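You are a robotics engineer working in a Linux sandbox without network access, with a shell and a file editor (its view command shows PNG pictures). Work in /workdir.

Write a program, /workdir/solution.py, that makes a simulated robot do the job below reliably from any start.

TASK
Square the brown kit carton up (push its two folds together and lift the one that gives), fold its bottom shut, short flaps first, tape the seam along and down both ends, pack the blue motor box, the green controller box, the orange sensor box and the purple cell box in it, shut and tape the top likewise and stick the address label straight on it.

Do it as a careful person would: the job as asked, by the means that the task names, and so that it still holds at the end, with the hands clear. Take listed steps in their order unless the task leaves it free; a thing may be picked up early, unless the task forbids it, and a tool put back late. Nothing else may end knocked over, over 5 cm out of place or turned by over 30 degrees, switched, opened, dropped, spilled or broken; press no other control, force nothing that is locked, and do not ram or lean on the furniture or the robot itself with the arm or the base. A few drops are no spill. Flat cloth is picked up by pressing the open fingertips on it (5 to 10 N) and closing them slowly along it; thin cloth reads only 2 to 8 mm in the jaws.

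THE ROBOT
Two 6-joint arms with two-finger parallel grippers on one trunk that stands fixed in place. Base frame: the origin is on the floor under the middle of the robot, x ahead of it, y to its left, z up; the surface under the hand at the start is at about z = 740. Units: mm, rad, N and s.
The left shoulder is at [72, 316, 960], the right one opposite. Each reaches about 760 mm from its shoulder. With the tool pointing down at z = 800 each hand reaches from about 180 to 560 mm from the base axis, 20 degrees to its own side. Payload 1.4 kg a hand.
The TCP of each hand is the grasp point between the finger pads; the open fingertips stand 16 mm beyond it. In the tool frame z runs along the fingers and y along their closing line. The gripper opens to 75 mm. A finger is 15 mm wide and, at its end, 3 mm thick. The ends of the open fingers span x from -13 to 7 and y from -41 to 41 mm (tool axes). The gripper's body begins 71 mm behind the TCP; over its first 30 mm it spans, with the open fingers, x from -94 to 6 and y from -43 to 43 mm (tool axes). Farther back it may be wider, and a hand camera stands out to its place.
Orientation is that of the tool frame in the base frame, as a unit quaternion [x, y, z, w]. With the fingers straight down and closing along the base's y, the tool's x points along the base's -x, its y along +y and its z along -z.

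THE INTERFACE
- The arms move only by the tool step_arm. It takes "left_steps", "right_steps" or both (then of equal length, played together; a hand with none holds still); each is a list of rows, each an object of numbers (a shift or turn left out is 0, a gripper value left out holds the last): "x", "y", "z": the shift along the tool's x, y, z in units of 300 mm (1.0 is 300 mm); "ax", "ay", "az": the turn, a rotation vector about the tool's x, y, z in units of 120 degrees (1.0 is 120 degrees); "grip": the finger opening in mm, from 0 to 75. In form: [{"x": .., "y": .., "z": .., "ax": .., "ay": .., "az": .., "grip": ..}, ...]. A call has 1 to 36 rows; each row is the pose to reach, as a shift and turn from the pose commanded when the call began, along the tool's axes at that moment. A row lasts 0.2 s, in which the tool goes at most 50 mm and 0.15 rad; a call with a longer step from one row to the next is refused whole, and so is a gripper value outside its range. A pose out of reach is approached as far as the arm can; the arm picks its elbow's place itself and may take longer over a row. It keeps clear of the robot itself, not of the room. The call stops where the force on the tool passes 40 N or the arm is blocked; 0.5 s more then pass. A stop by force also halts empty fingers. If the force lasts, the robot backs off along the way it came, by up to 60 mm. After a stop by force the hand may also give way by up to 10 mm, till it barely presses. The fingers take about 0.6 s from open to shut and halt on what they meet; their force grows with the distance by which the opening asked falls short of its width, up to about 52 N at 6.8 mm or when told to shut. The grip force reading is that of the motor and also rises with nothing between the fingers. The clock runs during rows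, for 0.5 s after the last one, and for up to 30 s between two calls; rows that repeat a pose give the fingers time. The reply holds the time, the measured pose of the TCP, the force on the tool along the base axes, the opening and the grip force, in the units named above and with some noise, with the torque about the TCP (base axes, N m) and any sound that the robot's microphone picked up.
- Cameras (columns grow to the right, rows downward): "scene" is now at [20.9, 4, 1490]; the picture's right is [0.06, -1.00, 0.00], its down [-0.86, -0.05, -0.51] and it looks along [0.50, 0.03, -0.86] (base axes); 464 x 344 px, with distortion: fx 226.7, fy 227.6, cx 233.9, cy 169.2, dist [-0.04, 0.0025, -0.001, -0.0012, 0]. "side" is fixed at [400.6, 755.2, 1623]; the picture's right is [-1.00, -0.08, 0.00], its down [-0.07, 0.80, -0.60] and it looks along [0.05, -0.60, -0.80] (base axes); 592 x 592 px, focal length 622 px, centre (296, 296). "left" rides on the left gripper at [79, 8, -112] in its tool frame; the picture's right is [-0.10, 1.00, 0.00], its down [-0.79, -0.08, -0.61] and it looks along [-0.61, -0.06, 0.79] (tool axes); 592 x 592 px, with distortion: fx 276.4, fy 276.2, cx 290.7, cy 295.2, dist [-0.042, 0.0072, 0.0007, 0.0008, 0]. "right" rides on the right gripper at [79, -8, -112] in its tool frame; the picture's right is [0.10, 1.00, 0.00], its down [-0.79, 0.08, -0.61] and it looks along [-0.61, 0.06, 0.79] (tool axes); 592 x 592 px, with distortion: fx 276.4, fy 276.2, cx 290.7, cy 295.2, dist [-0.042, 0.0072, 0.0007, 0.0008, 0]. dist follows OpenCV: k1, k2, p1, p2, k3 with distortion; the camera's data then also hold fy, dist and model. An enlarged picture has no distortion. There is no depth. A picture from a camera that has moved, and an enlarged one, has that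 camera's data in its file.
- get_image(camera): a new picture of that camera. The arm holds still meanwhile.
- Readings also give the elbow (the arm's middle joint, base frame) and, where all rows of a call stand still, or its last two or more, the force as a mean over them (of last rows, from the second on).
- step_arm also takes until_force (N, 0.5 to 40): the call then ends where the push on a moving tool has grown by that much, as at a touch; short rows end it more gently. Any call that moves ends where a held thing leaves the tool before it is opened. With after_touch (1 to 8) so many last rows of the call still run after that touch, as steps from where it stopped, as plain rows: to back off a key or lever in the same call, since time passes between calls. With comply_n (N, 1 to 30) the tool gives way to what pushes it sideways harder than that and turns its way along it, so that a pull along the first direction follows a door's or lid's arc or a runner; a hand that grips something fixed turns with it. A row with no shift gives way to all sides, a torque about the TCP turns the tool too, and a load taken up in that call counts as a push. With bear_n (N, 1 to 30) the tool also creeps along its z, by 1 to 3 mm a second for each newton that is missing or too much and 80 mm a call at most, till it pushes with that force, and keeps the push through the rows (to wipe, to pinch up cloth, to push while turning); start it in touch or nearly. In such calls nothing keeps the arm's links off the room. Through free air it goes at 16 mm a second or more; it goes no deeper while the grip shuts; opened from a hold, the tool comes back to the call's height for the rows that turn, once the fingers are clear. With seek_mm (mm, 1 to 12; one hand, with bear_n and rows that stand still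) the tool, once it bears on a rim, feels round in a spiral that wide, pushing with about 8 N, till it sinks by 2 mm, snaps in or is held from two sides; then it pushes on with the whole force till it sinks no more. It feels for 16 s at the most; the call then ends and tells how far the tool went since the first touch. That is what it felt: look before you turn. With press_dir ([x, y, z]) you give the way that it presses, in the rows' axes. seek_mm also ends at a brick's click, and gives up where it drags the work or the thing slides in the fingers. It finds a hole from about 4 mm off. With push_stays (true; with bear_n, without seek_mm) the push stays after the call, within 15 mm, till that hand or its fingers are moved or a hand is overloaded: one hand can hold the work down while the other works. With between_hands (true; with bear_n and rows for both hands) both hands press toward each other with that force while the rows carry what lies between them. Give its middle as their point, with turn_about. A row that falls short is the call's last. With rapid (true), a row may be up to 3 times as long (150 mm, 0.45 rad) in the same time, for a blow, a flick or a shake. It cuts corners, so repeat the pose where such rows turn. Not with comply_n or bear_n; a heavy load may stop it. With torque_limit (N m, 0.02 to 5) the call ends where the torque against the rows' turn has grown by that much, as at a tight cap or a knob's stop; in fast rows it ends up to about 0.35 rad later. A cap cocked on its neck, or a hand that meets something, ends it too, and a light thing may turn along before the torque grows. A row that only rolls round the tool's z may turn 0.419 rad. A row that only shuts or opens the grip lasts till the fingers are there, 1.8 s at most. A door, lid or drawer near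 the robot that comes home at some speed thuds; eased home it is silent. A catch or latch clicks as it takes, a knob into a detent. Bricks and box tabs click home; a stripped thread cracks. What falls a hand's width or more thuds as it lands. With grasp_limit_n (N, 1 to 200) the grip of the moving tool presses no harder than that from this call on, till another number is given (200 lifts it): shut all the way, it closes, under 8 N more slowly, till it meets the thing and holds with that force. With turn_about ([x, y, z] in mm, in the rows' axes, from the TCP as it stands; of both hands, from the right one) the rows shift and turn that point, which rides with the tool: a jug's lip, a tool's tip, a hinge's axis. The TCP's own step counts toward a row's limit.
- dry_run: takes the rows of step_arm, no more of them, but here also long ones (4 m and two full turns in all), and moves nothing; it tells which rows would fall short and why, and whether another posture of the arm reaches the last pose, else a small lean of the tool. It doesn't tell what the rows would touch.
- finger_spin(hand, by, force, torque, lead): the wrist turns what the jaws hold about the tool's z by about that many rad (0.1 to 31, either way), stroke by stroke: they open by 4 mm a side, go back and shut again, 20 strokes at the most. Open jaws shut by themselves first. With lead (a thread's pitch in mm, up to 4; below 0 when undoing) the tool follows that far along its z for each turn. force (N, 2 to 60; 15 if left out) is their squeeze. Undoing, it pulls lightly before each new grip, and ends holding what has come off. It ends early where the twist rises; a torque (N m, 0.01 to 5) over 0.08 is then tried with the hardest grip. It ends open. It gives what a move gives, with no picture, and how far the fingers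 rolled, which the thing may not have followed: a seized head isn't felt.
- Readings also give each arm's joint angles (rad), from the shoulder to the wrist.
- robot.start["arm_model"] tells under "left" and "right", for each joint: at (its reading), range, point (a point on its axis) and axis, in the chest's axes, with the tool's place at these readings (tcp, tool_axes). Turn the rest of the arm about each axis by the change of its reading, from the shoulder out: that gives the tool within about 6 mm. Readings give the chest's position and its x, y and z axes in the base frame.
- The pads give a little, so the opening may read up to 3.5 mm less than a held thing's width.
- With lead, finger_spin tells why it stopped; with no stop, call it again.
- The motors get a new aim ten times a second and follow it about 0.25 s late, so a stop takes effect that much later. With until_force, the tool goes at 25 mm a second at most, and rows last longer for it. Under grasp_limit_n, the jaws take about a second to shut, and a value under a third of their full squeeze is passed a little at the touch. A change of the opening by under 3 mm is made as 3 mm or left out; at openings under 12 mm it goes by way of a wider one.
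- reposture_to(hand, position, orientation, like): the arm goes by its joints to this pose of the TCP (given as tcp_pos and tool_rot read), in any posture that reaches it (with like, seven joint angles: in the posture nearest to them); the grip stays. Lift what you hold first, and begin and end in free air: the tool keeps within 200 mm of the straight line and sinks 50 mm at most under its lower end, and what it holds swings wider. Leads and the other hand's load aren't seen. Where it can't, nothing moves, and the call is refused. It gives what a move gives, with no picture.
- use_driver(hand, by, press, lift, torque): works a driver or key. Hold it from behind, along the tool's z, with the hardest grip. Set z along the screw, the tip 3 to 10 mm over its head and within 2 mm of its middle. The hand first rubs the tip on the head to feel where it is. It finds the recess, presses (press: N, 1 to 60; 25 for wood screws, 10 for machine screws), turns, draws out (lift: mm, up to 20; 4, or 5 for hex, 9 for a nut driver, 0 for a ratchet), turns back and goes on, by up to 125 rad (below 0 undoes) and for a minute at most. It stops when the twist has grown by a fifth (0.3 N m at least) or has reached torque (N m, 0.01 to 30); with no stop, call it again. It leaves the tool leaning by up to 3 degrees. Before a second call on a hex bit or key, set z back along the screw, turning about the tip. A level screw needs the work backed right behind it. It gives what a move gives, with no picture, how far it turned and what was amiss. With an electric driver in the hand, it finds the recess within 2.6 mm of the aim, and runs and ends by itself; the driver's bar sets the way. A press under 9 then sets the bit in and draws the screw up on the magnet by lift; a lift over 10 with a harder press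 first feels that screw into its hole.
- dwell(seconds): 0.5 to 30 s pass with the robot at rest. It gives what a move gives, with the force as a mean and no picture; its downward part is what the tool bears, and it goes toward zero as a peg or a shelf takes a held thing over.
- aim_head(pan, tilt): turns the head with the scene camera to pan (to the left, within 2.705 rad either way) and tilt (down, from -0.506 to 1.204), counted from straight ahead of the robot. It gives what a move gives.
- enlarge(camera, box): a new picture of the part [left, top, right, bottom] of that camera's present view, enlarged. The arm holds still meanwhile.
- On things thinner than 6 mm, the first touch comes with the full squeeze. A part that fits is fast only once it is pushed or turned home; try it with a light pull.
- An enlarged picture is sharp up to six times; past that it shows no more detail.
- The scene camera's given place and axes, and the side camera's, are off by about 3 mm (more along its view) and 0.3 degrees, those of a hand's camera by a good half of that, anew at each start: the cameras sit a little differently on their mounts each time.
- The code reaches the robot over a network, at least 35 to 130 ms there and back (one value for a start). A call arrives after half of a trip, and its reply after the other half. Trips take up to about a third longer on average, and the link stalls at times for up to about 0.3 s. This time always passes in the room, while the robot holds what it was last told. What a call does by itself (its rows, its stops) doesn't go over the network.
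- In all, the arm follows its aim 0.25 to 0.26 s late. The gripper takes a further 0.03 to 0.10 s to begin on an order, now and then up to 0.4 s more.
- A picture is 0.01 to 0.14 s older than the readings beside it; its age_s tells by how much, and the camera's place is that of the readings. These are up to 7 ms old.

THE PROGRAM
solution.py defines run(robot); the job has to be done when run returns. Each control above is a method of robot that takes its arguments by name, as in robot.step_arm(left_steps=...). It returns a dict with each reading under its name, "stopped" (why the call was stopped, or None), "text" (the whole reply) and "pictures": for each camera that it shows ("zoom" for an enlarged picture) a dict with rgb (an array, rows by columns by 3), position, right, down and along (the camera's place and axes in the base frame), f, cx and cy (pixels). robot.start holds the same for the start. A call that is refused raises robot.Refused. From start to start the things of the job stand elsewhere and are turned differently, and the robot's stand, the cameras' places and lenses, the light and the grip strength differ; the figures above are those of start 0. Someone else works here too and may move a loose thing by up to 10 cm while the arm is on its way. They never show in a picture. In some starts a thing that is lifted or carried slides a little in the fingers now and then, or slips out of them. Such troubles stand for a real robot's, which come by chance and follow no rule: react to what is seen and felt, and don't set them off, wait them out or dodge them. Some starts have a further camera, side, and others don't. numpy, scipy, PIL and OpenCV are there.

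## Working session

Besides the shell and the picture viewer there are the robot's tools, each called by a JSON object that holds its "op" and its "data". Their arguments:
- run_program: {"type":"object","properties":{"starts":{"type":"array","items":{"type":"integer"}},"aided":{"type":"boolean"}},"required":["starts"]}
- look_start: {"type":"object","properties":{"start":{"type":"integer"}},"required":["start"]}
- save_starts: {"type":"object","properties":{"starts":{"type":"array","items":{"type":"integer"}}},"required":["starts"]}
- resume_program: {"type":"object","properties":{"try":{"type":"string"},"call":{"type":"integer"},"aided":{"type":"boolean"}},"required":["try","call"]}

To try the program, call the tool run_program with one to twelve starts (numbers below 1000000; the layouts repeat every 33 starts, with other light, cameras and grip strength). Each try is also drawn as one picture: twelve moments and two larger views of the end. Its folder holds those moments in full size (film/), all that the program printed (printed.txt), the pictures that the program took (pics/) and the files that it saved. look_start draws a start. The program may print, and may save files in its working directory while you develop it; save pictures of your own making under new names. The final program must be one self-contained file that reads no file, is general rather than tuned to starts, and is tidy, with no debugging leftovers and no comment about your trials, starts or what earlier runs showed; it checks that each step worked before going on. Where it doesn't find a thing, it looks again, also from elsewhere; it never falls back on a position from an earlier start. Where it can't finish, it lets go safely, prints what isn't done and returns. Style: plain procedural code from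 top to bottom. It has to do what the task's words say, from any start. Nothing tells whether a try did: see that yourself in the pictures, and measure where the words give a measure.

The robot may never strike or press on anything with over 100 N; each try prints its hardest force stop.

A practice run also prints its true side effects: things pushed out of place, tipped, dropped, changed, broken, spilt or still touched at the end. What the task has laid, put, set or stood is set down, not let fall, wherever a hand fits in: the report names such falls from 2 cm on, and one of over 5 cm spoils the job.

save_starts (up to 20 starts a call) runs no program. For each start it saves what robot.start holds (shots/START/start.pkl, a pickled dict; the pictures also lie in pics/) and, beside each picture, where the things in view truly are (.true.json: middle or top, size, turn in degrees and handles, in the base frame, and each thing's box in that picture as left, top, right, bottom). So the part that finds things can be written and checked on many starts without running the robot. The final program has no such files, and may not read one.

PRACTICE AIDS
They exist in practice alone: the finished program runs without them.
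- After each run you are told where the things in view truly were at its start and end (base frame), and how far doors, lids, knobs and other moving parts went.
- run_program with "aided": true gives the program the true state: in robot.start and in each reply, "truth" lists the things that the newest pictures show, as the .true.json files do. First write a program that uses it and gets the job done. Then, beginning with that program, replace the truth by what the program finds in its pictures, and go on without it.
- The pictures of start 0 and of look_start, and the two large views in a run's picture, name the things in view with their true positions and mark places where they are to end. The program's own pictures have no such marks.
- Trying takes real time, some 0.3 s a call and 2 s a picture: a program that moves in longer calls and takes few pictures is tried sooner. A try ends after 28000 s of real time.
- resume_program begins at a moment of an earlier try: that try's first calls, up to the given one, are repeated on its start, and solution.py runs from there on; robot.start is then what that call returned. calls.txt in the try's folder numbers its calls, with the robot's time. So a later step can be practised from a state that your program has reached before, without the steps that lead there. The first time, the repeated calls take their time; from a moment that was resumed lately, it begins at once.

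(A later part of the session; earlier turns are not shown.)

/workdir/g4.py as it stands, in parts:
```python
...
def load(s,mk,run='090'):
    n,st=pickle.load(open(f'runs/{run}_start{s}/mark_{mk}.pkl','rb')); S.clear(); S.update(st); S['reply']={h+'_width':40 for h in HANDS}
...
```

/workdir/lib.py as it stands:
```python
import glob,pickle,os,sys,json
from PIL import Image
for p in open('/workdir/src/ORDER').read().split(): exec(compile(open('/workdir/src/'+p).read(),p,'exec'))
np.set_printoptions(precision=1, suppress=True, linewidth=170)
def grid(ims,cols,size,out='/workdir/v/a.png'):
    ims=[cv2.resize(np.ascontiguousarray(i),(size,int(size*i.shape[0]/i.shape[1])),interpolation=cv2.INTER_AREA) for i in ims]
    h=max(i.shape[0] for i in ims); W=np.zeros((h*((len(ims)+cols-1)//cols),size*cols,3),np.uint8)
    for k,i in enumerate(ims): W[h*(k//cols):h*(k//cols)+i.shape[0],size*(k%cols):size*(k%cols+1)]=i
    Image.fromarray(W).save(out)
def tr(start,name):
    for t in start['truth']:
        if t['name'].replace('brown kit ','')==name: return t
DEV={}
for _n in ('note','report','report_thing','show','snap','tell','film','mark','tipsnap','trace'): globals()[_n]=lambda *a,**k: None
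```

```bash
cd /workdir && echo 242; cut -c1-220 runs/093_start242/out.txt | sed -n '/mark short-1/,$p' | head -60; echo 235;  cut -c1-250 runs/093_start235/out.txt | sed -n '/mark step4/,$p' | head -80
```

```text
242
== mark short-1 call 122 t 177.6
bring [468.6   0.7 -89.1  88.5] [430.    0.  -22.   88.5] 25.0
slide [468.6   0.7 -89.1  88.5] [430.    0.  -22.   88.5] left [-1, -1, 40] 25.0
[124] stayed [-0.5  1.1 -0.2  0.2] 76/96
[127] pinched l tip [389.7  47.  960.1] off [-1.3  1.7  1.3] roff [-0.   0.2  0. ] F [-0.9  0.4 -0.5] w 2.9 m 0.65 
[128] slid l tip [357.2 -51.4 960.6] off [-0.   2.  -1.1] roff [ 0.2  0.3 -0.5] F [-2.3  3.7 -0.4] w 2.9 m 0.79 
[132] SEEN bottom up [430.8  -1.8 -21.6  87.8] share 0.81 
[134] stayed [ 0.  -0.3 -0.1 -0.1] 88/113
[136] 6 7.8 {'l': ([-3.0, -3.0], 0.5), 'r': ([-0.0, -2.0], 0.5)} carton ([401.0, -74.0, 866.0], -21.0, 90) bbf=6.4 btf=1.1 bw=92.6 fbf=7.1 lbf=94.7 lw=87.4 rbf=92.8 rw=87.4
[137] 18 7.8 {'l': ([-5.0, -1.0], 0.5), 'r': ([-5.0, -9.0], 0.5)} carton ([401.0, -74.0, 866.0], -21.0, 90) bbf=19.5 btf=1.1 bw=92.6 fbf=21.6 lbf=94.7 lw=87.4 rbf=92.8 rw=87.4
[138] 30 6.8 {'l': ([-1.0, 5.0], 0.5), 'r': ([-1.0, -5.0], -0.0)} carton ([398.0, -79.0, 866.0], -22.0, 90) bbf=22.5 bw=92.6 fbf=33.9 ftf=4.0 lbf=94.7 lw=87.4 rbf=92.8 rw=87.4
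[139] 43 6.5 {'l': ([2.0, 16.0], 0.5), 'r': ([2.0, 1.0], 0.5)} carton ([395.0, -85.0, 866.0], -23.0, 90) bbf=22.4 bw=92.6 fbf=48.0 ftf=7.4 lbf=94.7 lw=87.4 rbf=92.8 rw=87.4
[140] 43 7.4 {'l': ([1.0, 12.0], 2.0), 'r': ([-0.0, 3.0], 0.6)} carton ([394.0, -87.0, 866.0], -23.0, 90) bbf=22.6 bw=92.6 fbf=51.6 ftf=8.8 lbf=94.7 lw=87.4 rbf=92.8 rw=87.4
[141] 43 7.6 {'l': ([-0.0, 8.0], 3.0), 'r': ([-2.0, 5.0], 0.8)} carton ([393.0, -89.0, 866.0], -23.0, 89) bbf=23.4 bw=92.6 fbf=55.5 ftf=9.3 lbf=94.7 lw=87.4 rbf=92.7 rw=87.4
[142] 58 7.2 {'l': ([5.0, 3.0], 3.0), 'r': ([-3.0, 9.0], 1.1)} carton ([392.0, -92.0, 865.0], -23.0, 89) bbf=32.3 bw=92.6 fbf=71.0 ftf=11.8 lbf=94.7 lw=87.4 rbf=92.7 rw=87.4
[143] 58 7.8 {'l': ([4.0, 2.0], 3.0), 'r': ([-6.0, 10.0], 1.8)} carton ([391.0, -92.0, 865.0], -23.0, 89) bbf=33.1 bw=92.6 fbf=73.7 ftf=12.2 lbf=94.7 lw=87.4 rbf=92.7 rw=87.4
[144] 58 7.5 {'l': ([4.0, 2.0], 3.0), 'r': ([-7.0, 10.0], 2.2)} carton ([391.0, -93.0, 865.0], -23.0, 89) bbf=33.1 bw=92.6 fbf=74.5 ftf=12.2 lbf=94.7 lw=87.4 rbf=92.7 rw=87.4
[145] 58 7.1 {'l': ([4.0, 1.0], 3.0), 'r': ([-7.0, 6.0], 2.5)} carton ([392.0, -94.0, 865.0], -23.0, 90) bbf=32.8 bw=92.6 fbf=73.7 ftf=10.6 lbf=94.7 lw=87.4 rbf=92.7 rw=87.4
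[146] 74 6.3 {'l': ([14.0, -4.0], 3.0), 'r': ([-6.0, 6.0], 2.3)} carton ([391.0, -97.0, 866.0], -23.0, 90) bbf=43.3 btf=-2.3 bw=92.6 fbf=86.9 ftf=8.6 lbf=94.7 lw=87.4 rbf=92.7 rw=87.4
[147] 74 6.9 {'l': ([13.0, -12.0], 3.0), 'r': ([-7.0, 1.0], 2.3)} carton ([387.0, -105.0, 865.0], -23.0, 90) bbf=41.9 btf=-3.9 bw=92.6 fbf=81.0 ftf=10.4 lbf=94.7 lw=87.4 rbf=92.7 rw=87.4
[148] 74 6.5 {'l': ([13.0, -12.0], 2.0), 'r': ([-8.0, 1.0], 1.2)} carton ([387.0, -106.0, 865.0], -23.0, 90) bbf=41.7 btf=-3.9 bw=92.6 fbf=81.1 ftf=10.6 lbf=94.7 lw=87.4 rbf=92.7 rw=87.4
[149] 74 6.0 {'l': ([13.0, -12.0], 1.0), 'r': ([-8.0, 2.0], -0.0)} carton ([387.0, -106.0, 865.0], -23.0, 90) bbf=40.8 btf=-3.8 bw=92.6 fbf=81.3 ftf=11.1 lbf=94.7 lw=87.4 rbf=92.7 rw=87.4
[150] 90 5.4 {'l': ([-1.0, 4.0], 0.1), 'r': ([-9.0, 8.0], -1.1)} carton ([380.0, -120.0, 866.0], -23.0, 90) bbf=21.1 btf=-2.6 bw=92.6 fbf=90.4 ftf=3.2 lbf=100.2 lw=87.4 rbf=92.7 rw=87.4
[152] both l tip [346.5  26.6 847.9] off [ 4.2 -2.1  2.1] roff [-0.5 -0.4 -0. ] F [1.2 0.7 2.7] w 0.0 m 0.63 
[152] both r tip [441.9 -48.4 901.5] off [11.5 13.3 24. ] roff [ 3.4 -4.5  1.4] F [-2.7  0.   4. ] w 69.5 m 0.99 
tip -92.92818203951538 -1.14361256261663 -77.29013001664043
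[156] SEEN bottom up [ 423.7 -206.7  -81.9   87.7] share 0.44 TRUE lying [ 456.9 -218.6    5.5   87.5] rms 0.5 err [-33.2  11.9 -87.4   0.2]
[159] SEEN bottom up [ 424.7 -180.1   11.4   87.8] share 0.52 TRUE lying [ 456.9 -218.6    5.5   87.5] rms 0.5 err [-32.2  38.5   5.8   0.3]
[162] SEEN bottom up [ 426.5 -199.5  -83.2   88. ] share 0.51 TRUE lying [ 456.9 -218.6    5.5   87.5] rms 0.5 err [-30.4  19.1 -88.8   0.5]
I have to stop: I can't find the carton. Not done: fold and tape its bottom; stand it upright; pack the four boxes; fold and tape its top; put the tape gun back; stick the label on.
Traceback (most recent call last):
  File "solution.py", line 2207, in work
    step(); mark(f'step{k}')
    ~~~~^^
  File "solution.py", line 2196, in <lambda>
    ("fold and tape its bottom", lambda: shut(BOTTOM)),
                                         ~~~~^^^^^^^^
  File "solution.py", line 1929, in shut
    if seal(end):
       ~~~~^^^^^
  File "solution.py", line 1909, in seal
    if not fold_long_flaps(end):
           ~~~~~~~~~~~~~~~^^^^^
  File "solution.py", line 1651, in fold_long_flaps
    find_carton(folds=[folded(LONG_FLAPS, end, angle) for angle in (0, 20, 45)])
    ~~~~~~~~~~~^^^^^^^^^^^^^^^^^^^^^^^^^^^^^^^^^^^^^^^^^^^^^^^^^^^^^^^^^^^^^^^^^
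  File "solution.py", line 900, in find_carton
    raise Trouble("I can't find the carton")
<run_path>.Trouble: I can't find the carton

235
== mark step4 call 243 t 373.0
bring [ 414.4   -0.9 -179.8   89.4] [ 440.     0.  -105.    89.4] 18.20115123573916
slide [ 414.4   -0.9 -179.8   89.4] [ 440.     0.  -105.    89.4] right [-1, 1, 40] 25.0
[245] stayed [-0.1 -0.   0.4 -0. ] 5/17
[247] SEEN upright [ 414.4   -1.4 -180.    88.8] share 0.75 
slide [ 414.4   -1.4 -180.    88.8] [ 440.     0.  -105.    89.4] right [-1, 1, 40] 25.0
[249] stayed [-0.2 -0.   0.4 -0. ] 5/17
[251] SEEN upright [ 414.2   -1.7 -180.    88.3] share 0.72 
slide [ 414.2   -1.7 -180.    88.3] [ 440.     0.  -105.    89.4] right [-1, 1, 40] 25.0
[253] stayed [-1.2  2.3 -0.4 -0. ] 6/17
[255] SEEN upright [ 414.3   -1.4 -180.4   87.8] share 0.83 
slide [ 414.3   -1.4 -180.4   87.8] [ 440.     0.  -105.    89.4] right [-1, 1, 40] 25.0
[257] stayed [-1.  -0.   0.5 -0. ] 5/18
[259] SEEN upright [ 414.2   -1.1 -180.8   87.3] share 0.78 
slide [ 414.2   -1.1 -180.8   87.3] [ 440.     0.  -105.    89.4] right [-1, 1, 40] 25.0
[261] stayed [-1.   1.3 -0.  -0. ] 6/18
[263] SEEN upright [ 414.2   -1.1 -180.7   87. ] share 0.78 
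pick blue 180 0 0 7.803763812618249
[266] SEEN blue [577.2 316.  117. ] ([574.0, 316.0, 762.0], -153.0, 0)
[269] at l tip [585.5 297.2 758.7] off [-1.   0.6  2.2] roff [-0.2 -0.3 -0.1] F [-3.2 -0.7 -0.1] w 74.9 m 0.07 
[270] gripped l tip [585.  298.1 756. ] off [-1.5  1.5 -0.6] roff [-0.4  0.1  0.2] F [-9.  -0.9  0. ] w 49.0 m 0.07 
[272] lifted carton ([415.0, -78.0, 792.0], 179.0, 90) bbf=90.3 btf=1.2 bw=92.5 lbf=92.0 ltf=1.3 lw=87.5
[275] stayed [ 0.4  1.9  1.1 -0. ] 42/69
[278] entering l tip [417.5 -27.9 864.2] off [-1.5  1.6  2.7] roff [-0.1 -0.2  0.1] F [-2.6  1.2 -1. ] w 49.0 m 0.37 
[279] entering carton ([415.0, -78.0, 792.0], 179.0, 90) bbf=90.3 btf=1.2 bw=92.5 fbf=90.4 ltf=1.3 lw=87.5 rw=87.5
[283] in l tip [429.4 -41.8 771.3] off [ 1.8 -2.6  7.5] roff [-0.5 -0.6 -0.1] F [ 1.8 -0.3  1.2] w 49.0 m 0.42 
[284] in carton ([415.0, -78.0, 792.0], 179.0, 90) bbf=90.3 btf=1.2 bw=92.5 fbf=90.4 lbf=90.0 ltf=1.3 lw=87.5 rw=87.5
[('blue ', [476.0, -40.0, 761.0], 95.0, 0), ('green', [482.0, 278.0, 759.0], -160.0, 0), ('orang', [530.0, 415.0, 760.0], -162.0, 0), ('purpl', [438.0, 376.0, 759.0], -151.0, 0)] [448.7 -38.3 773.3   1. ]
== mark blue call 288 t 449.7
[290] SEEN upright [ 414.2   -1.2 -180.8   86.8] share 0.81 
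bring [ 414.2   -1.2 -180.8   86.8] [ 440.     0.  -105.    86.8] 18.20115123573916
slide [ 414.2   -1.2 -180.8   86.8] [ 440.     0.  -105.    86.8] right [-1, 1, 40] 25.0
[292] stayed [-0.3 -0.   0.4 -0. ] 5/16
[294] SEEN upright [ 414.2   -1.4 -180.9   86.6] share 0.80 
slide [ 414.2   -1.4 -180.9   86.6] [ 440.     0.  -105.    86.8] right [-1, 1, 40] 25.0
[296] stayed [-0.3  0.7  0.2 -0. ] 6/18
[298] SEEN upright [ 414.    -1.3 -181.    86.5] share 0.75 
slide [ 414.    -1.3 -181.    86.5] [ 440.     0.  -105.    86.8] right [-1, 1, 40] 25.0
[300] stayed [-0.4  0.8  0.2 -0. ] 7/19
[302] SEEN upright [ 414.    -1.6 -181.2   86.3] share 0.75 
slide [ 414.    -1.6 -181.2   86.3] [ 440.     0.  -105.    86.8] right [-1, 1, 40] 25.0
[304] stayed [-1.2  1.3 -0.1 -0. ] 7/19
[306] SEEN upright [ 414.2   -1.8 -181.2   86.2] share 0.76 
slide [ 414.2   -1.8 -181.2   86.2] [ 440.     0.  -105.    86.8] right [-1, 1, 40] 25.0
[308] stayed [-1.   0.8  0.1 -0. ] 7/18
[310] SEEN upright [ 414.2   -1.7 -181.1   86. ] share 0.79 
pick green 0 0 0 6.0
[312] SEEN green [484.3 277.7 111. ] ([482.0, 278.0, 759.0], -160.0, 0)
[315] at l tip [474.5 302.  752.8] off [-0.2 -0.   2. ] roff [-0.1 -0.2  0.3] F [ 2.5 -0.9 -0.8] w 74.9 m 0.65 
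[316] gripped l tip [474.7 300.6 752.4] off [ 0.  -1.4  1.6] roff [ 0.  -0.3 -0.1] F [3.9 0.3 0.2] w 52.9 m 0.65 
[318] lifted carton ([415.0, -78.0, 792.0], 179.0, 90) bbf=90.3 btf=1.2 bw=92.5 lbf=90.0 ltf=1.3 lw=87.5 rw=87.5
[320] stayed [ 0.1  2.   1.5 -0.1] 50/76
[323] entering l tip [418.8  -4.5 847.1] off [-1.1 -1.3  2.5] roff [-0.1  0.  -0. ] F [ 1.4 -2.3 -0.3] w 52.9 m 0.16 
[324] entering carton ([415.0, -78.0, 792.0], 179.0, 90) bbf=90.3 btf=1.2 bw=92.5 fbf=90.3 ltf=1.3 lw=87.5 rw=87.5
[328] in l tip [434.4   9.4 759.5] off [ 7.4 -7.8 18.4] roff [-1.5 -2.  -0.1] F [-1.2  1.7  1.9] w 52.9 m 0.29 
[329] in carton ([415.0, -78.0, 792.0], 179.0, 90) bbf=90.3 btf=1.2 bw=92.5 fbf=90.3 lbf=90.0 lw=87.5 rw=87.5
[('blue ', [480.0, -44.0, 761.0], 97.0, 0), ('green', [457.0, 13.0, 758.0], -91.0, 0), ('orang', [530.0, 415.0, 760.0], -162.0, 0), ('purpl', [438.0, 376.0, 759.0], -151.0, 0)] [453.5  13.1 759.6   1. ]
== mark green call 333 t 527.9
[335] SEEN upright [ 416.1    0.3 -181.4   86.1] share 0.74 
bring [ 416.1    0.3 -181.4   86.1] [ 440.     0.  -105.    86.1] 18.20115123573916
slide [ 416.1    0.3 -181.4   86.1] [ 440.     0.  -105.    86.1] right [-1, 1, 40] 25.0
[337] stayed [-3.1  1.2  0.  -0. ] 7/18
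[339] SEEN upright [ 416.2    0.2 -181.3   86.2] share 0.75 
slide [ 416.2    0.2 -181.3   86.2] [ 440.     0.  -105.    86.1] right [-1, 1, 40] 25.0
[341] stayed [-3.1  1.4 -0.  -0. ] 7/19
[343] SEEN upright [ 416.1    0.3 -181.4   86.3] share 0.74 
slide [ 416.1    0.3 -181.4   86.3] [ 440.     0.  -105.    86.1] right [-1, 1, 40] 25.0
[345] stayed [-3.2  1.2  0.  -0. ] 7/19
[347] SEEN upright [ 416.     0.4 -181.3   86.3] share 0.76 
slide [ 416.     0.4 -181.3   86.3] [ 440.     0.  -105.    86.1] right [-1, 1, 40] 25.0
[349] stayed [-3.1  1.2  0.1 -0. ] 7/19
[351] SEEN upright [ 416.1    0.4 -181.4   86.3] share 0.76 
slide [ 416.1    0.4 -181.4   86.3] [ 440.     0.  -105.    86.1] right [-1, 1, 40] 25.0
[353] stayed [-3.1  1.3 -0.  -0. ] 7/18
[355] SEEN upright [ 416.3    0.3 -181.4   86.4] share 0.74 
pick orange 0 -8 0 7.189327403055472
[357] SEEN orange [531.8 412.7 108. ] ([530.0, 415.0, 760.0], -162.0, 0)
[359] at l tip [526.8 429.6 755.6] off [1.  1.3 5.3] roff [ 0.1 -0.3 -0.2] F [0.8 0.5 0.6] w 74.9 m 0.30 
[360] gripped l tip [525.8 428.1 751.8] off [-0.  -0.2  1.4] roff [ 0.1 -0.2 -0.1] F [-6.9 -2.   1.5] w 43.9 m 0.30 
[362] lifted carton ([414.0, -75.0, 792.0], 179.0, 90) bbf=90.3 btf=1.2 bw=92.5 lbf=90.0 lw=87.5
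```

```bash
cd /workdir && sed -n '58,63p' runs/093_start241/log.txt | cut -c1-900; ls runs/093_start231/pics | sed -n '1,200p' | grep -E "^1[5-7]" | tr '\n' ' '; ls runs/093_start233/*.pkl | tail; ls runs/093_start235/n02[4-5]*
```

```text
#58 step_arm {'left_steps': 10, 'right_steps': 10, 'rapid': True} real 251.3 stopped=None | t: 67.1 | left_tcp_pos: [356.0, 187.8, 843.9] | left_tool_rot: [0.099, 0.949, -0.291, -0.063] | left_wrist_force: [-1.6, 0.2, -0.1] | left_torque: [0.03, 0.04, -0.03] | left_width: 0.0 | left_finger_force: 39.4 | left_joint angles: [0.087, 0.583, 0.0, 1.768, 0.948, 0.984, -0.168] | right_tcp_pos: [270.4, -210.2, 816.5] | right_tool_rot: [0.094, 0.951, 0.293, 0.045] | right_wrist_force: [0.9, -0.8, 1.0] | right_torque: [-0.05, 0.03, 0.03] | right_width: 0.0 | right_finger_force: 36.5 | right_joint angles: [-0.045, 0.143, 0.0, 2.539, 0.319, 0.984, 0.194] | left joints allow a turn about the tool's z of: [1.92, -2.269] | right joints allow a turn about the tool's z of: [1.92, -2.443]
#59 enlarge {'camera': 'scene', 'box': [145, 117, 333, 256]} real 252.8 stopped=None | 2.43 times; it has an f, cx and cy of its own
#60 step_arm {'left_steps': 7, 'right_steps': 7} real 257.9 stopped=None | t: 68.9 | left_tcp_pos: [359.3, 186.9, 769.3] | left_tool_rot: [0.096, 0.95, -0.29, -0.062] | left_wrist_force: [-2.2, 1.1, 1.6] | left_torque: [0.0, 0.01, -0.02] | left_width: 0.0 | left_finger_force: 39.0 | left_joint angles: [0.089, 0.759, 0.0, 1.819, 0.714, 0.984, -0.157] | right_tcp_pos: [269.6, -209.9, 781.3] | right_tool_rot: [0.094, 0.95, 0.294, 0.043] | right_wrist_force: [-0.1, -0.4, 0.5] | right_torque: [-0.01, 0.01, 0.0] | right_width: 0.0 | right_finger_force: 36.2 | right_joint angles: [-0.045, 0.293, 0.0, 2.576, 0.136, 0.983, 0.194] | right hand out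 of reach, approached as far as the arm can: row 5 (row 5: the arm would meet the robot's body; short by 10.0 mm and 0.0 rad) | left joints allow a turn about the tool's z of: [1.92, -2.269] | right joints allow a turn about the tool's z of: [1.92, 0.0]
#61 step_arm {'right_steps': 1} real 260.4 stopped=None | t: 69.8 | left_tcp_pos: [359.3, 187.0, 769.4] | left_tool_rot: [0.096, 0.95, -0.29, -0.062] | left_wrist_force: [-0.3, 0.0, -0.5] | left_torque: [0.04, 0.02, -0.02] | left_width: 0.0 | left_finger_force: 38.9 | left_joint angles: [0.087, 0.757, 0.0, 1.819, 0.714, 0.984, -0.157] | right_tcp_pos: [269.6, -209.9, 781.3] | right_tool_rot: [0.094, 0.95, 0.294, 0.043] | right_wrist_force: [0.1, 0.1, 0.7] | right_torque: [-0.02, -0.01, 0.0] | right_width: 0.0 | right_finger_force: 37.1 | right_joint angles: [-0.045, 0.293, 0.0, 2.576, 0.136, 0.983, 0.194] | right hand out of reach, approached as far as the arm can: row 1 (row 1: the arm would meet the robot's body; short by 8.0 mm and 0.0 rad) | right joints allow a turn about the tool's z of: [1.92, 0.0]
#62 step_arm {'right_steps': 1} real 263.6 stopped=None | t: 70.6 | left_tcp_pos: [359.2, 187.0, 769.4] | left_tool_rot: [0.096, 0.95, -0.29, -0.062] | left_wrist_force: [0.6, -0.1, -1.0] | left_torque: [0.02, 0.02, -0.01] | left_width: 0.0 | left_finger_force: 38.9 | left_joint angles: [0.087, 0.757, 0.0, 1.819, 0.714, 0.984, -0.157] | right_tcp_pos: [269.6, -209.9, 781.3] | right_tool_rot: [0.094, 0.95, 0.294, 0.043] | right_wrist_force: [-0.3, -0.9, 0.7] | right_torque: [-0.03, -0.01, 0.02] | right_width: 0.0 | right_finger_force: 36.3 | right_joint angles: [-0.045, 0.293, 0.0, 2.576, 0.136, 0.983, 0.194] | right hand out of reach, approached as far as the arm can: row 1 (row 1: the arm would meet the robot's body; short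 by 8.0 mm and 0.0 rad) | right joints allow a turn about the tool's z of: [1.92, 0.0]
#63 step_arm {'left_steps': 5, 'right_steps': 5} real 268.2 stopped=None | t: 72.2 | left_tcp_pos: [362.4, 196.7, 752.7] | left_tool_rot: [0.106, 0.957, -0.264, -0.054] | left_wrist_force: [-0.9, -0.9, 16.4] | left_torque: [-0.05, -0.06, -0.04] | left_width: 0.0 | left_finger_force: 39.3 | left_joint angles: [0.086, 0.785, 0.0, 1.824, 0.668, 1.042, -0.173] | right_tcp_pos: [273.7, -186.6, 786.1] | right_tool_rot: [0.092, 0.944, 0.315, 0.041] | right_wrist_force: [-0.3, -1.1, -0.1] | right_torque: [-0.01, 0.01, 0.05] | right_width: 0.0 | right_finger_force: 37.0 | right_joint angles: [0.03, 0.298, 0.0, 2.574, 0.08, 0.949, 0.284] | left joints allow a turn about the tool's z of: [1.92, -2.269] | right joints allow a turn about the tool's z of: [1.745, 0.0]
150_zoom.json 150_zoom.png 155_zoom.json 155_zoom.png 156_zoom.json 156_zoom.png 159_zoom.json 159_zoom.png 168_zoom.json 168_zoom.png 170_zoom.json 170_zoom.png runs/093_start233/n0335_carton.pkl
runs/093_start233/n0337_carton.pkl
runs/093_start233/n0353_carton.pkl
runs/093_start233/n0356_carton.pkl
runs/093_start233/n0365_carton.pkl
runs/093_start233/n0367_carton.pkl
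runs/093_start233/n0425_carton.pkl
runs/093_start233/n0441_carton.pkl
runs/093_start233/n0449_carton.pkl
runs/093_start233/n0459_feeder.pkl
runs/093_start235/n0243_carton.pkl
runs/093_start235/n0245_carton.pkl
runs/093_start235/n0247_carton.pkl
runs/093_start235/n0249_carton.pkl
runs/093_start235/n0251_carton.pkl
runs/093_start235/n0253_carton.pkl
runs/093_start235/n0255_carton.pkl
runs/093_start235/n0257_carton.pkl
runs/093_start235/n0259_carton.pkl
```

```bash
cd /workdir && cat src/see.py; cat lay.py g6.py
```

```text
# ---------------------------------------------------------------- cameras

TABLE_COLOUR = vec(168, 185, 182)


def camera_pose(pic):
    R = np.column_stack([pic["right"], pic["down"], pic["along"]])
    return pose(pic["position"], Rotation.from_matrix(R).as_matrix())


def picture(camera, points=None):
    """A new picture with its camera's true pose under "C"; with points, an enlargement round them."""
    if points is None:
        pic = dict(call("get_image", camera=camera)["pictures"][camera])
    else:
        whole = S["lens"][camera]
        C = where(camera) @ S["mount"][camera] if camera in HANDS else whole["C"]
        px = project(whole, C, points)
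        h, w = whole["rgb"].shape[:2]
        middle, half = (px.min(0) + px.max(0)) / 2, min(0.5, max(1 / 12, (np.ptp(px, axis=0) / (w, h)).max() / 2)) * vec(w, h)
        middle = np.clip(middle, half, (w, h) - half)
        box = [int(round(v)) for v in (*(middle - half), *(middle + half))]
        pic = dict(call("enlarge", camera=camera, box=box)["pictures"]["zoom"])
    pic["rgb"] = np.float32(pic["rgb"] * S["gain"][camera])
    if camera in HANDS:
        pic["q"] = under_load(camera, joints_for(camera, camera_pose(pic) @ inv(S["given mount"][camera]))[0])
        pic["C"] = true_pose(camera, pic["q"]) @ S["mount"][camera]
    else:
        pic["C"] = camera_pose(pic) @ S["mount"][camera]
        pic["hidden"] = behind_arms(pic)
    if points is None:
        S["lens"][camera] = pic
    return pic


def behind_arms(pic):
    """The pixels of a picture that the arms, and what they hold, may cover."""
    mask = np.zeros(pic["rgb"].shape[:2], np.uint8)
    balls = np.vstack([arm_balls(h, where(h), width(h)) for h in HANDS])
    depth = (balls[:, :3] - pic["C"][:3, 3]) @ pic["C"][:3, 2]
    for p, r in zip(project(pic, pic["C"], balls[:, :3]), pic["f"] * (balls[:, 3] + 16) / np.maximum(depth, 100)):
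        cv2.circle(mask, (int(p[0]), int(p[1])), int(r), 1, -1)
    return mask > 0


def project(pic, C, points):
    """Pixels of base-frame points in a picture taken from camera pose C."""
    p = (np.asarray(points, float) - C[:3, 3]) @ C[:3, :3]
    depth = np.maximum(p[..., 2], 1.0)
    a, b = np.clip(p[..., 0] / depth, -2, 2), np.clip(p[..., 1] / depth, -2, 2)
    k1, k2, p1, p2, k3 = pic.get("dist", np.zeros(5))
    r = a * a + b * b
    a, b = a * k + 2 * p1 * a * b + p2 * (r + 2 * a * a), b * k + p1 * (r + 2 * b * b) + 2 * p2 * a * b
    return np.stack([pic["cx"] - 0.5 + pic["f"] * a, pic["cy"] - 0.5 + pic.get("fy", pic["f"]) * b], -1)


def rays(pic, C, pixels):
    K = np.array([[pic["f"], 0, pic["cx"] - 0.5], [0, pic.get("fy", pic["f"]), pic["cy"] - 0.5], [0, 0, 1]])
    p = cv2.undistortPoints(np.asarray(pixels, float).reshape(-1, 1, 2), K, np.asarray(pic.get("dist", np.zeros(5)), float))[:, 0]
    return np.column_stack([p, np.ones(len(p))]) @ C[:3, :3].T


def on_plane(pic, C, pixels, height):
    d = rays(pic, C, pixels)
    return C[:3, 3] + d * ((height - C[2, 3]) / np.minimum(d[:, 2], -1e-3))[:, None]


def plan_view(pic, image, height, area, step=2.0):
    """An image of a picture laid out on a level plane: rows go along x, columns along y."""
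    x, y = np.meshgrid(np.arange(area[0], area[1], step), np.arange(area[2], area[3], step), indexing="ij")
    px = project(pic, pic["C"], np.stack([x, y, np.full_like(x, height)], -1)).astype(np.float32)
    return cv2.remap(np.asarray(image, np.float32), px[..., 0], px[..., 1], cv2.INTER_LINEAR)


def balance(camera, pics):
    """Takes a camera's colour cast out of these and all later pictures, by the bare table: the greenest large thing in view."""
    rgb = np.vstack([cv2.blur(plan_view(p, p["rgb"], TABLE, (330, 600, -450, 450), 4.0), (3, 3)).reshape(-1, 3) for p in pics])
    rgb = rgb[rgb[:, 1] > 0.5 * np.percentile(rgb[:, 1], 90)]
    tint = rgb / rgb[:, 1:2]
    bare = tint[:, 0] <= np.percentile(tint[:, 0], 30)
    for _ in range(3):
        off = np.abs(tint - np.median(tint[bare], 0)).max(1)
        bare = off <= max(0.03, off.min())
    gain = TABLE_COLOUR / np.median(rgb[bare], 0)
    S["gain"][camera] = S["gain"][camera] * gain
    for pic in pics:
        pic["rgb"] = np.float32(pic["rgb"] * gain)


def find_shape(pic, likeness, height, shape, size, yaws, area, step=2.0, rim=8.0):
    """The best place and turn for a level shape that is alike inside and unlike round it, and its score.
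    shape(x, y) tells how far outside a point lies; size is how far the shape reaches from its origin."""
    view = plan_view(pic, likeness, height, area, step)
    n = int((size + 2 * rim) / step)
    x, y = np.meshgrid(np.arange(-n, n + 1) * step, np.arange(-n, n + 1) * step, indexing="ij")
    best = None, -1.0
    for yaw in yaws:
        c, s = math.cos(math.radians(yaw)), math.sin(math.radians(yaw))
        out = shape(c * x + s * y, c * y - s * x)
        inside, ring = np.clip(0.5 - out / step, 0, 1), np.clip(0.5 - (out - rim) / step, 0, 1)
        ring = ring - inside
        score = cv2.filter2D(view, -1, inside / inside.sum() - 0.5 * ring / ring.sum(), borderType=cv2.BORDER_CONSTANT)
        i, j = np.unravel_index(score.argmax(), score.shape)
        if score[i, j] > best[1]:
            best = pose([area[0] + i * step, area[2] + j * step, height], rot(Z, yaw)), float(score[i, j])
    return best


def oblong(half):
    return lambda x, y: np.maximum(np.abs(x) - half[0], np.abs(y) - half[1])


# ---------------------------------------------------------------- fitting models to pictures

CORNERS = np.array([[a, b, c] for a in (-1, 1) for b in (-1, 1) for c in (-1, 1)], float)


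def brownness(pic):
    if "brown" not in pic:
        rgb = cv2.GaussianBlur(np.asarray(pic["rgb"], np.float32), (0, 0), 0.7)
        pic["light"] = rgb.sum(2)
        pic["brown"] = (rgb[..., 1] - rgb[..., 2]) / (pic["light"] + 40)
    return pic["brown"]


def sample(image, pixels):
    p = np.asarray(pixels, np.float32)
    return cv2.remap(image, p[..., 0], p[..., 1], cv2.INTER_LINEAR, borderMode=cv2.BORDER_REPLICATE)


def outline(pic, C, blocks, spacing=6.0):
    """Points on the outline of some blocks (pose, half size): block, place in it, pixel, outward normal."""
    h, w = pic["rgb"].shape[:2]
    mask = np.zeros((2 * h, 2 * w), np.uint8)
    which, local, ahead, middle = [], [], [], []
    for k, (T, half) in enumerate(blocks):
        corners = CORNERS * half
        if ((at(T, corners) - C[:3, 3]) @ C[:3, 2]).min() < 30:
            continue
        px = project(pic, C, at(T, corners))
        hull = cv2.convexHull(px.astype(np.float32), returnPoints=False)[:, 0]
        rim = []
        for a, b in zip(hull, np.roll(hull, -1)):
            n = int(min(200, np.linalg.norm(px[a] - px[b]) / spacing))
            rim.append(corners[a] + np.linspace(0, 1, 6)[:, None] * (corners[b] - corners[a]))
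            if n:
                p = corners[a] + ((np.arange(n) + 0.5) / n)[:, None] * (corners[b] - corners[a])
                which += [k] * n
                local.append(p)
                ahead.append(at(T, p + unit(corners[b] - corners[a])))
                middle += [px.mean(0)] * n
        cv2.fillPoly(mask, [np.int32((project(pic, C, at(T, np.vstack(rim))) * 2 + 0.5) * 8)], 1, shift=3)
    if not which:
        return np.zeros(0, int), np.zeros((0, 3)), np.zeros((0, 2)), np.zeros((0, 2))
    cv2.drawContours(mask, cv2.findContours(mask, cv2.RETR_EXTERNAL, cv2.CHAIN_APPROX_SIMPLE)[0], -1, 1, -1)
    which, local = np.array(which), np.vstack(local)
    px = project(pic, C, place(blocks, which, local))
    along = project(pic, C, np.vstack(ahead)) - px
    normal = along[:, ::-1] * (1, -1) / (np.linalg.norm(along, axis=1, keepdims=True) + 1e-9)
    normal *= np.sign(((px - np.array(middle)) * normal).sum(1, keepdims=True))
    keep = (px > 3).all(1) & (px < (w - 4, h - 4)).all(1)
    for d in (1.2, 4, 8):
        probe = np.clip(np.int32((px + d * normal) * 2 + 1), 0, (2 * w - 1, 2 * h - 1))
        keep &= mask[probe[:, 1], probe[:, 0]] == 0
        if "hidden" in pic:
            keep &= ~pic["hidden"][probe[:, 1] // 2, probe[:, 0] // 2]
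    return which[keep], local[keep], px[keep], normal[keep]


def place(blocks, which, local):
    T = np.array([b[0] for b in blocks])[which]
    return np.einsum("nij,nj->ni", T[:, :3, :3], local) + T[:, :3, 3]


def brown_edges(pic, px, normal, reach):
    """How far along each normal the brown card ends, and whether that edge was seen."""
    steps = np.arange(-reach - 5, reach + 5.01, 0.5)
    line = px[:, None] + steps[None, :, None] * normal[:, None]
    brown, light = sample(brownness(pic), line), sample(pic["light"], line)
    drop = brown[:, 7:-13] - brown[:, 13:-7]
    drop = np.where((light[:, 20:] > 0.5 * light[:, :-20]) & (brown[:, :-20] - brown[:, 20:] > 0.04), drop, 0)
    s = steps[10:-10]
    best = (drop * np.exp(-0.5 * (s / reach) ** 2)).argmax(1)
    near = np.abs(s[None] - s[best][:, None]) <= 1.5
    weight = np.where(near, np.maximum(drop - 0.6 * drop[np.arange(len(px)), best][:, None], 0), 0) + 1e-9 * near
    return (weight * s).sum(1) / weight.sum(1), drop[np.arange(len(px)), best] > 0.025


def fit(pics, build, x, sigma, reaches, guess=None, near=1.5):
    """Fits numbers x, each good to about sigma, so that the blocks that build(x) gives with the camera poses
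    lie on the edges in the pictures. Gives x, and for each picture how many outline points agree of how many."""
    start, x, sigma = np.array(x, float), np.array(x if guess is None else guess, float), np.array(sigma, float)
    for reach in reaches:
        cameras, blocks = build(x)
        found = []
        for pic, C in zip(pics, cameras):
            which, local, px, normal = outline(pic, C, blocks)
            shift, seen = brown_edges(pic, px, normal, reach) if len(px) else (np.zeros(0), np.zeros(0, bool))
            found.append((which[seen], local[seen], (px + shift[:, None] * normal)[seen], normal[seen], len(px)))

        def misses(x):
            cameras, blocks = build(x)
            return np.concatenate([((project(pic, C, place(blocks, f[0], f[1])) - f[2]) * f[3]).sum(1)
                                   for pic, C, f in zip(pics, cameras, found)])

        r = misses(x)
        J = np.column_stack([(misses(x + d) - r) / 0.01 for d in np.diag(sigma) * 0.01])
        step = np.zeros(len(x))
        for scale in (reach / 2, reach / 3, reach / 4, reach / 5):
            weight = 0.3 / max(1.0, reach / 6) ** 2 / (1 + ((r + J @ step) / max(scale, 0.6)) ** 2)
            step = -np.linalg.solve(J.T @ (J * weight[:, None]) + np.eye(len(x)), J.T @ (weight * r) + (x - start) / sigma)
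        x = x + step * sigma
    parts = np.split(np.abs(misses(x)), np.cumsum([len(f[0]) for f in found])[:-1])
    return x, [(int((p < near).sum()), f[4]) for p, f in zip(parts, found)]


# ---------------------------------------------------------------- the carton

CARD, LONG, SHORT, HIGH_WALL = 3.5, 220.0, 150.0, 101.0
WALLS = ("front", "right", "back", "left")


def panels(T, angle, flaps=None):
    """The carton's twelve panels. T lies under the middle of its front wall, x along it, z into the carton;
    angle is that between the walls; flaps holds the angle by which each (wall, end) is folded in."""
    hinge = T @ pose([-LONG / 2, 0, CARD])
    blocks = {}
    for wall, length, turn in zip(WALLS, (LONG, SHORT) * 2, (angle, 180 - angle) * 2):
        middle = hinge @ pose([length / 2, 0, -CARD / 2])
        blocks[wall] = middle, vec(length / 2, HIGH_WALL / 2, CARD / 2)
        inset, reach = (0.0, 77.0) if length == LONG else (CARD, 69.0)
        for end in (-1, 1):
            crease = middle @ pose([0, end * (HIGH_WALL / 2 - inset), 0], rot(X, end * (flaps or {}).get((wall, end), 0.0)))
            blocks[wall, end] = crease @ pose([0, end * (inset + reach / 2), 0]), vec(length / 2 - 3, reach / 2, CARD / 2)
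        hinge = hinge @ pose([length, 0, 0], rot(Y, -turn))
    return blocks
from lib import *
A=pickle.load(open('/workdir/v/all.pkl','rb'))
def blank():
    S['error']={h:np.zeros(12) for h in HANDS}; S['load'],S['held'],S['places'],S['flaps']={},{},{},{}
    S['things']={"table": [(pose([600, 0, TABLE - 50]), vec(450, 900, 50))],"stand":STAND}
    S['reply']={h+'_width':40 for h in HANDS}; S['aim']=dict(PARK)
def layout(k):
    blank(); L=A[k]; r=np.random.default_rng(k)
    f=L['address label']; it_is('label',pose(f['centre'],rot(Z,f['yaw']+90)))
    g=L.get('red tape gun') or {'centre':[f['centre'][0]-55+r.uniform(-25,25),f['centre'][1]+160+r.uniform(-10,25),769],'yaw':r.uniform(-7,8)}
    it_is('gun',pose(g['centre'],rot(Z,g['yaw']))@pose([141.5,-50.5,0]))
    for n in L:
        if n.endswith(' box') and 'goal' not in n: it_is(n.split()[0],pose(L[n]['centre'],rot(Z,L[n]['yaw']+90)))
    note_board()
    if os.path.exists('/workdir/v/edges.pkl'):
        E,F=pickle.load(open('/workdir/v/edges.pkl','rb')); S['edge']=E[k]; S['things']['easel']=F[k]
        foot=at(F[k][0][0],[-20,0,-150])[0]
        if foot>E[k]+440: S['things']['easel']=[(shifted(F[k][0][0],(E[k]+400-foot)*X),F[k][0][1])]
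    c=L.get('brown kit carton') or {'centre':[450,60,742],'yaw':-90}
    T=on_table([*c['centre'][:2],c['yaw']])
    if 'red tape gun' not in L:
        balls=lambda G:np.column_stack([at(G,GUN_BALLS[:,:3]),GUN_BALLS[:,3]])*(1,1,0,1)+(0,0,745,0)
        while distance(balls(S['places']['gun']),list(panels(T,2).values()))<20: it_is('gun',shifted(S['places']['gun'],-4*Y))
    return T
def plan(extra=(),balls=(),text=''):
    """A plan of the table: x up, y left."""
    im=np.full((330,640,3),255,np.uint8); P=lambda p:np.int32(np.stack([320-np.asarray(p)[...,1]*0.45,330-(np.asarray(p)[...,0]-100)*0.45],-1))
    cv2.line(im,P([S['edge'],700]),P([S['edge'],-700]),(0,0,0),1)
    for y in range(-600,601,100): cv2.line(im,P([100,y]),P([830,y]),(225,225,225),1)
    for x in range(200,801,100): cv2.line(im,P([x,700]),P([x,-700]),(225,225,225),1)
    for name,blocks in list(S['things'].items())+list(extra):
        if name=='table': continue
        col={'gun':(220,0,0),'carton':(170,110,40),'label':(0,0,200),'board':(200,160,0)}.get(name,(90,90,90))
        for T,half,*r in blocks:
            if r: cv2.circle(im,P(T[:3,3]),int(r[0]*.45),col,1)
            else: cv2.polylines(im,[cv2.convexHull(P(at(T,CORNERS*half)))],True,col,1)
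    for b in balls:
        if b[2]-b[3]<820: cv2.circle(im,P(b),max(1,int(b[3]*.45)),(0,160,0),1)
    cv2.putText(im,text,(4,14),0,0.45,(0,0,0),1); return im
from lay import *
def loadpic(f):
    j=json.load(open(f[:-4]+'.json')); pic={k:(np.array(v) if isinstance(v,list) else v) for k,v in j.items()}; pic['rgb']=np.array(Image.open(f).convert('RGB')); pic['C']=camera_pose(pic); return pic
if __name__=='__main__':
  for d in sorted(glob.glob('runs/090_*')):
    f=sorted(glob.glob(d+'/pics/*_scene.png'))[1]; pic=loadpic(f)
    b=brownness(pic); brown=np.clip((b-0.04)/0.04,0,1)
    T,score=find_shape(pic,brown,TABLE+9,oblong((185,125)),224,range(-135,-44,3),(150,800,-450,450),4.0,12.0)
    m=silhouette(pic,[(T,vec(170,110,1))],1); ring=silhouette(pic,[(shifted(T,30*X),vec(240,130,1))],1)&~silhouette(pic,[(T,vec(195,135,1))],1)
    print(d[-3:],round(score,2),'card %.3f'%np.median(b[m]),np.median(pic['rgb'][m],0),'table %.3f'%np.median(b[ring]),np.median(pic['rgb'][ring],0))
```

```bash
cd /workdir && grep -ohE "(left|right) hand out of reach[^|]*" runs/0[6-9]*/log.txt | sed -E 's/[0-9.]+/N/g' | sort | uniq -c | sort -rn | head; grep -cE "would meet" runs/*/log.txt | grep -v ":0" | tr '\n' ' '
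```

```text
     41 right hand out of reach, approached as far as the arm can: row N (row N: the arm would meet the robot's body; short by N mm and N rad) 
      5 right hand out of reach, approached as far as the arm can: row N (row N: the arm would meet the other arm; short by N mm and N rad) 
runs/038_start53/log.txt:3 runs/064_start45/log.txt:1 runs/067_start45/log.txt:4 runs/090_start226/log.txt:9 runs/091_start230/log.txt:5 runs/093_start241/log.txt:27 
```

```bash
cd /workdir && ls runs/093_start231/pics | grep png | sed -n '40,75p' | tr '\n' ' '; python3 - <<'E'
from lib import *
import glob
ims=[]
for f in ['runs/093_start236/pics/029_zoom.png','runs/093_start236/pics/030_zoom.png','runs/093_start236/pics/032_zoom.png','runs/093_start236/pics/033_zoom.png','runs/093_start236/pics/036_scene.png','runs/093_start236/pics/037_zoom.png']:
    ims.append(np.array(Image.open(f).convert('RGB')))
p=pickle.load(open('runs/093_start233/n0459_feeder.pkl','rb'))[0]; ims.append(np.uint8(np.clip(p['rgb'],0,255)))
for n in (245,247):
    p=pickle.load(open(f'runs/093_start235/n0{n}_carton.pkl','rb'))[0][0]; im=np.uint8(np.clip(p['rgb'],0,255)); im[p['hidden']]=im[p['hidden']]*0.7+np.array([0,0,70]); ims.append(im)
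grid(ims,3,464)
E
```

```text
113_zoom.png 119_zoom.png 123_zoom.png 126_zoom.png 129_zoom.png 131_zoom.png 134_zoom.png 137_zoom.png 150_zoom.png 155_zoom.png 156_zoom.png 159_zoom.png 168_zoom.png 170_zoom.png 186_right.png 190_right.png 192_right.png 196_right.png 204_right.png 206_right.png 210_right.png 212_right.png 215_right.png 223_right.png 225_right.png 229_right.png 231_right.png 235_right.png 242_right.png 244_right.png 249_right.png 251_right.png 254_right.png 262_right.png 264_right.png 268_right.png 
```

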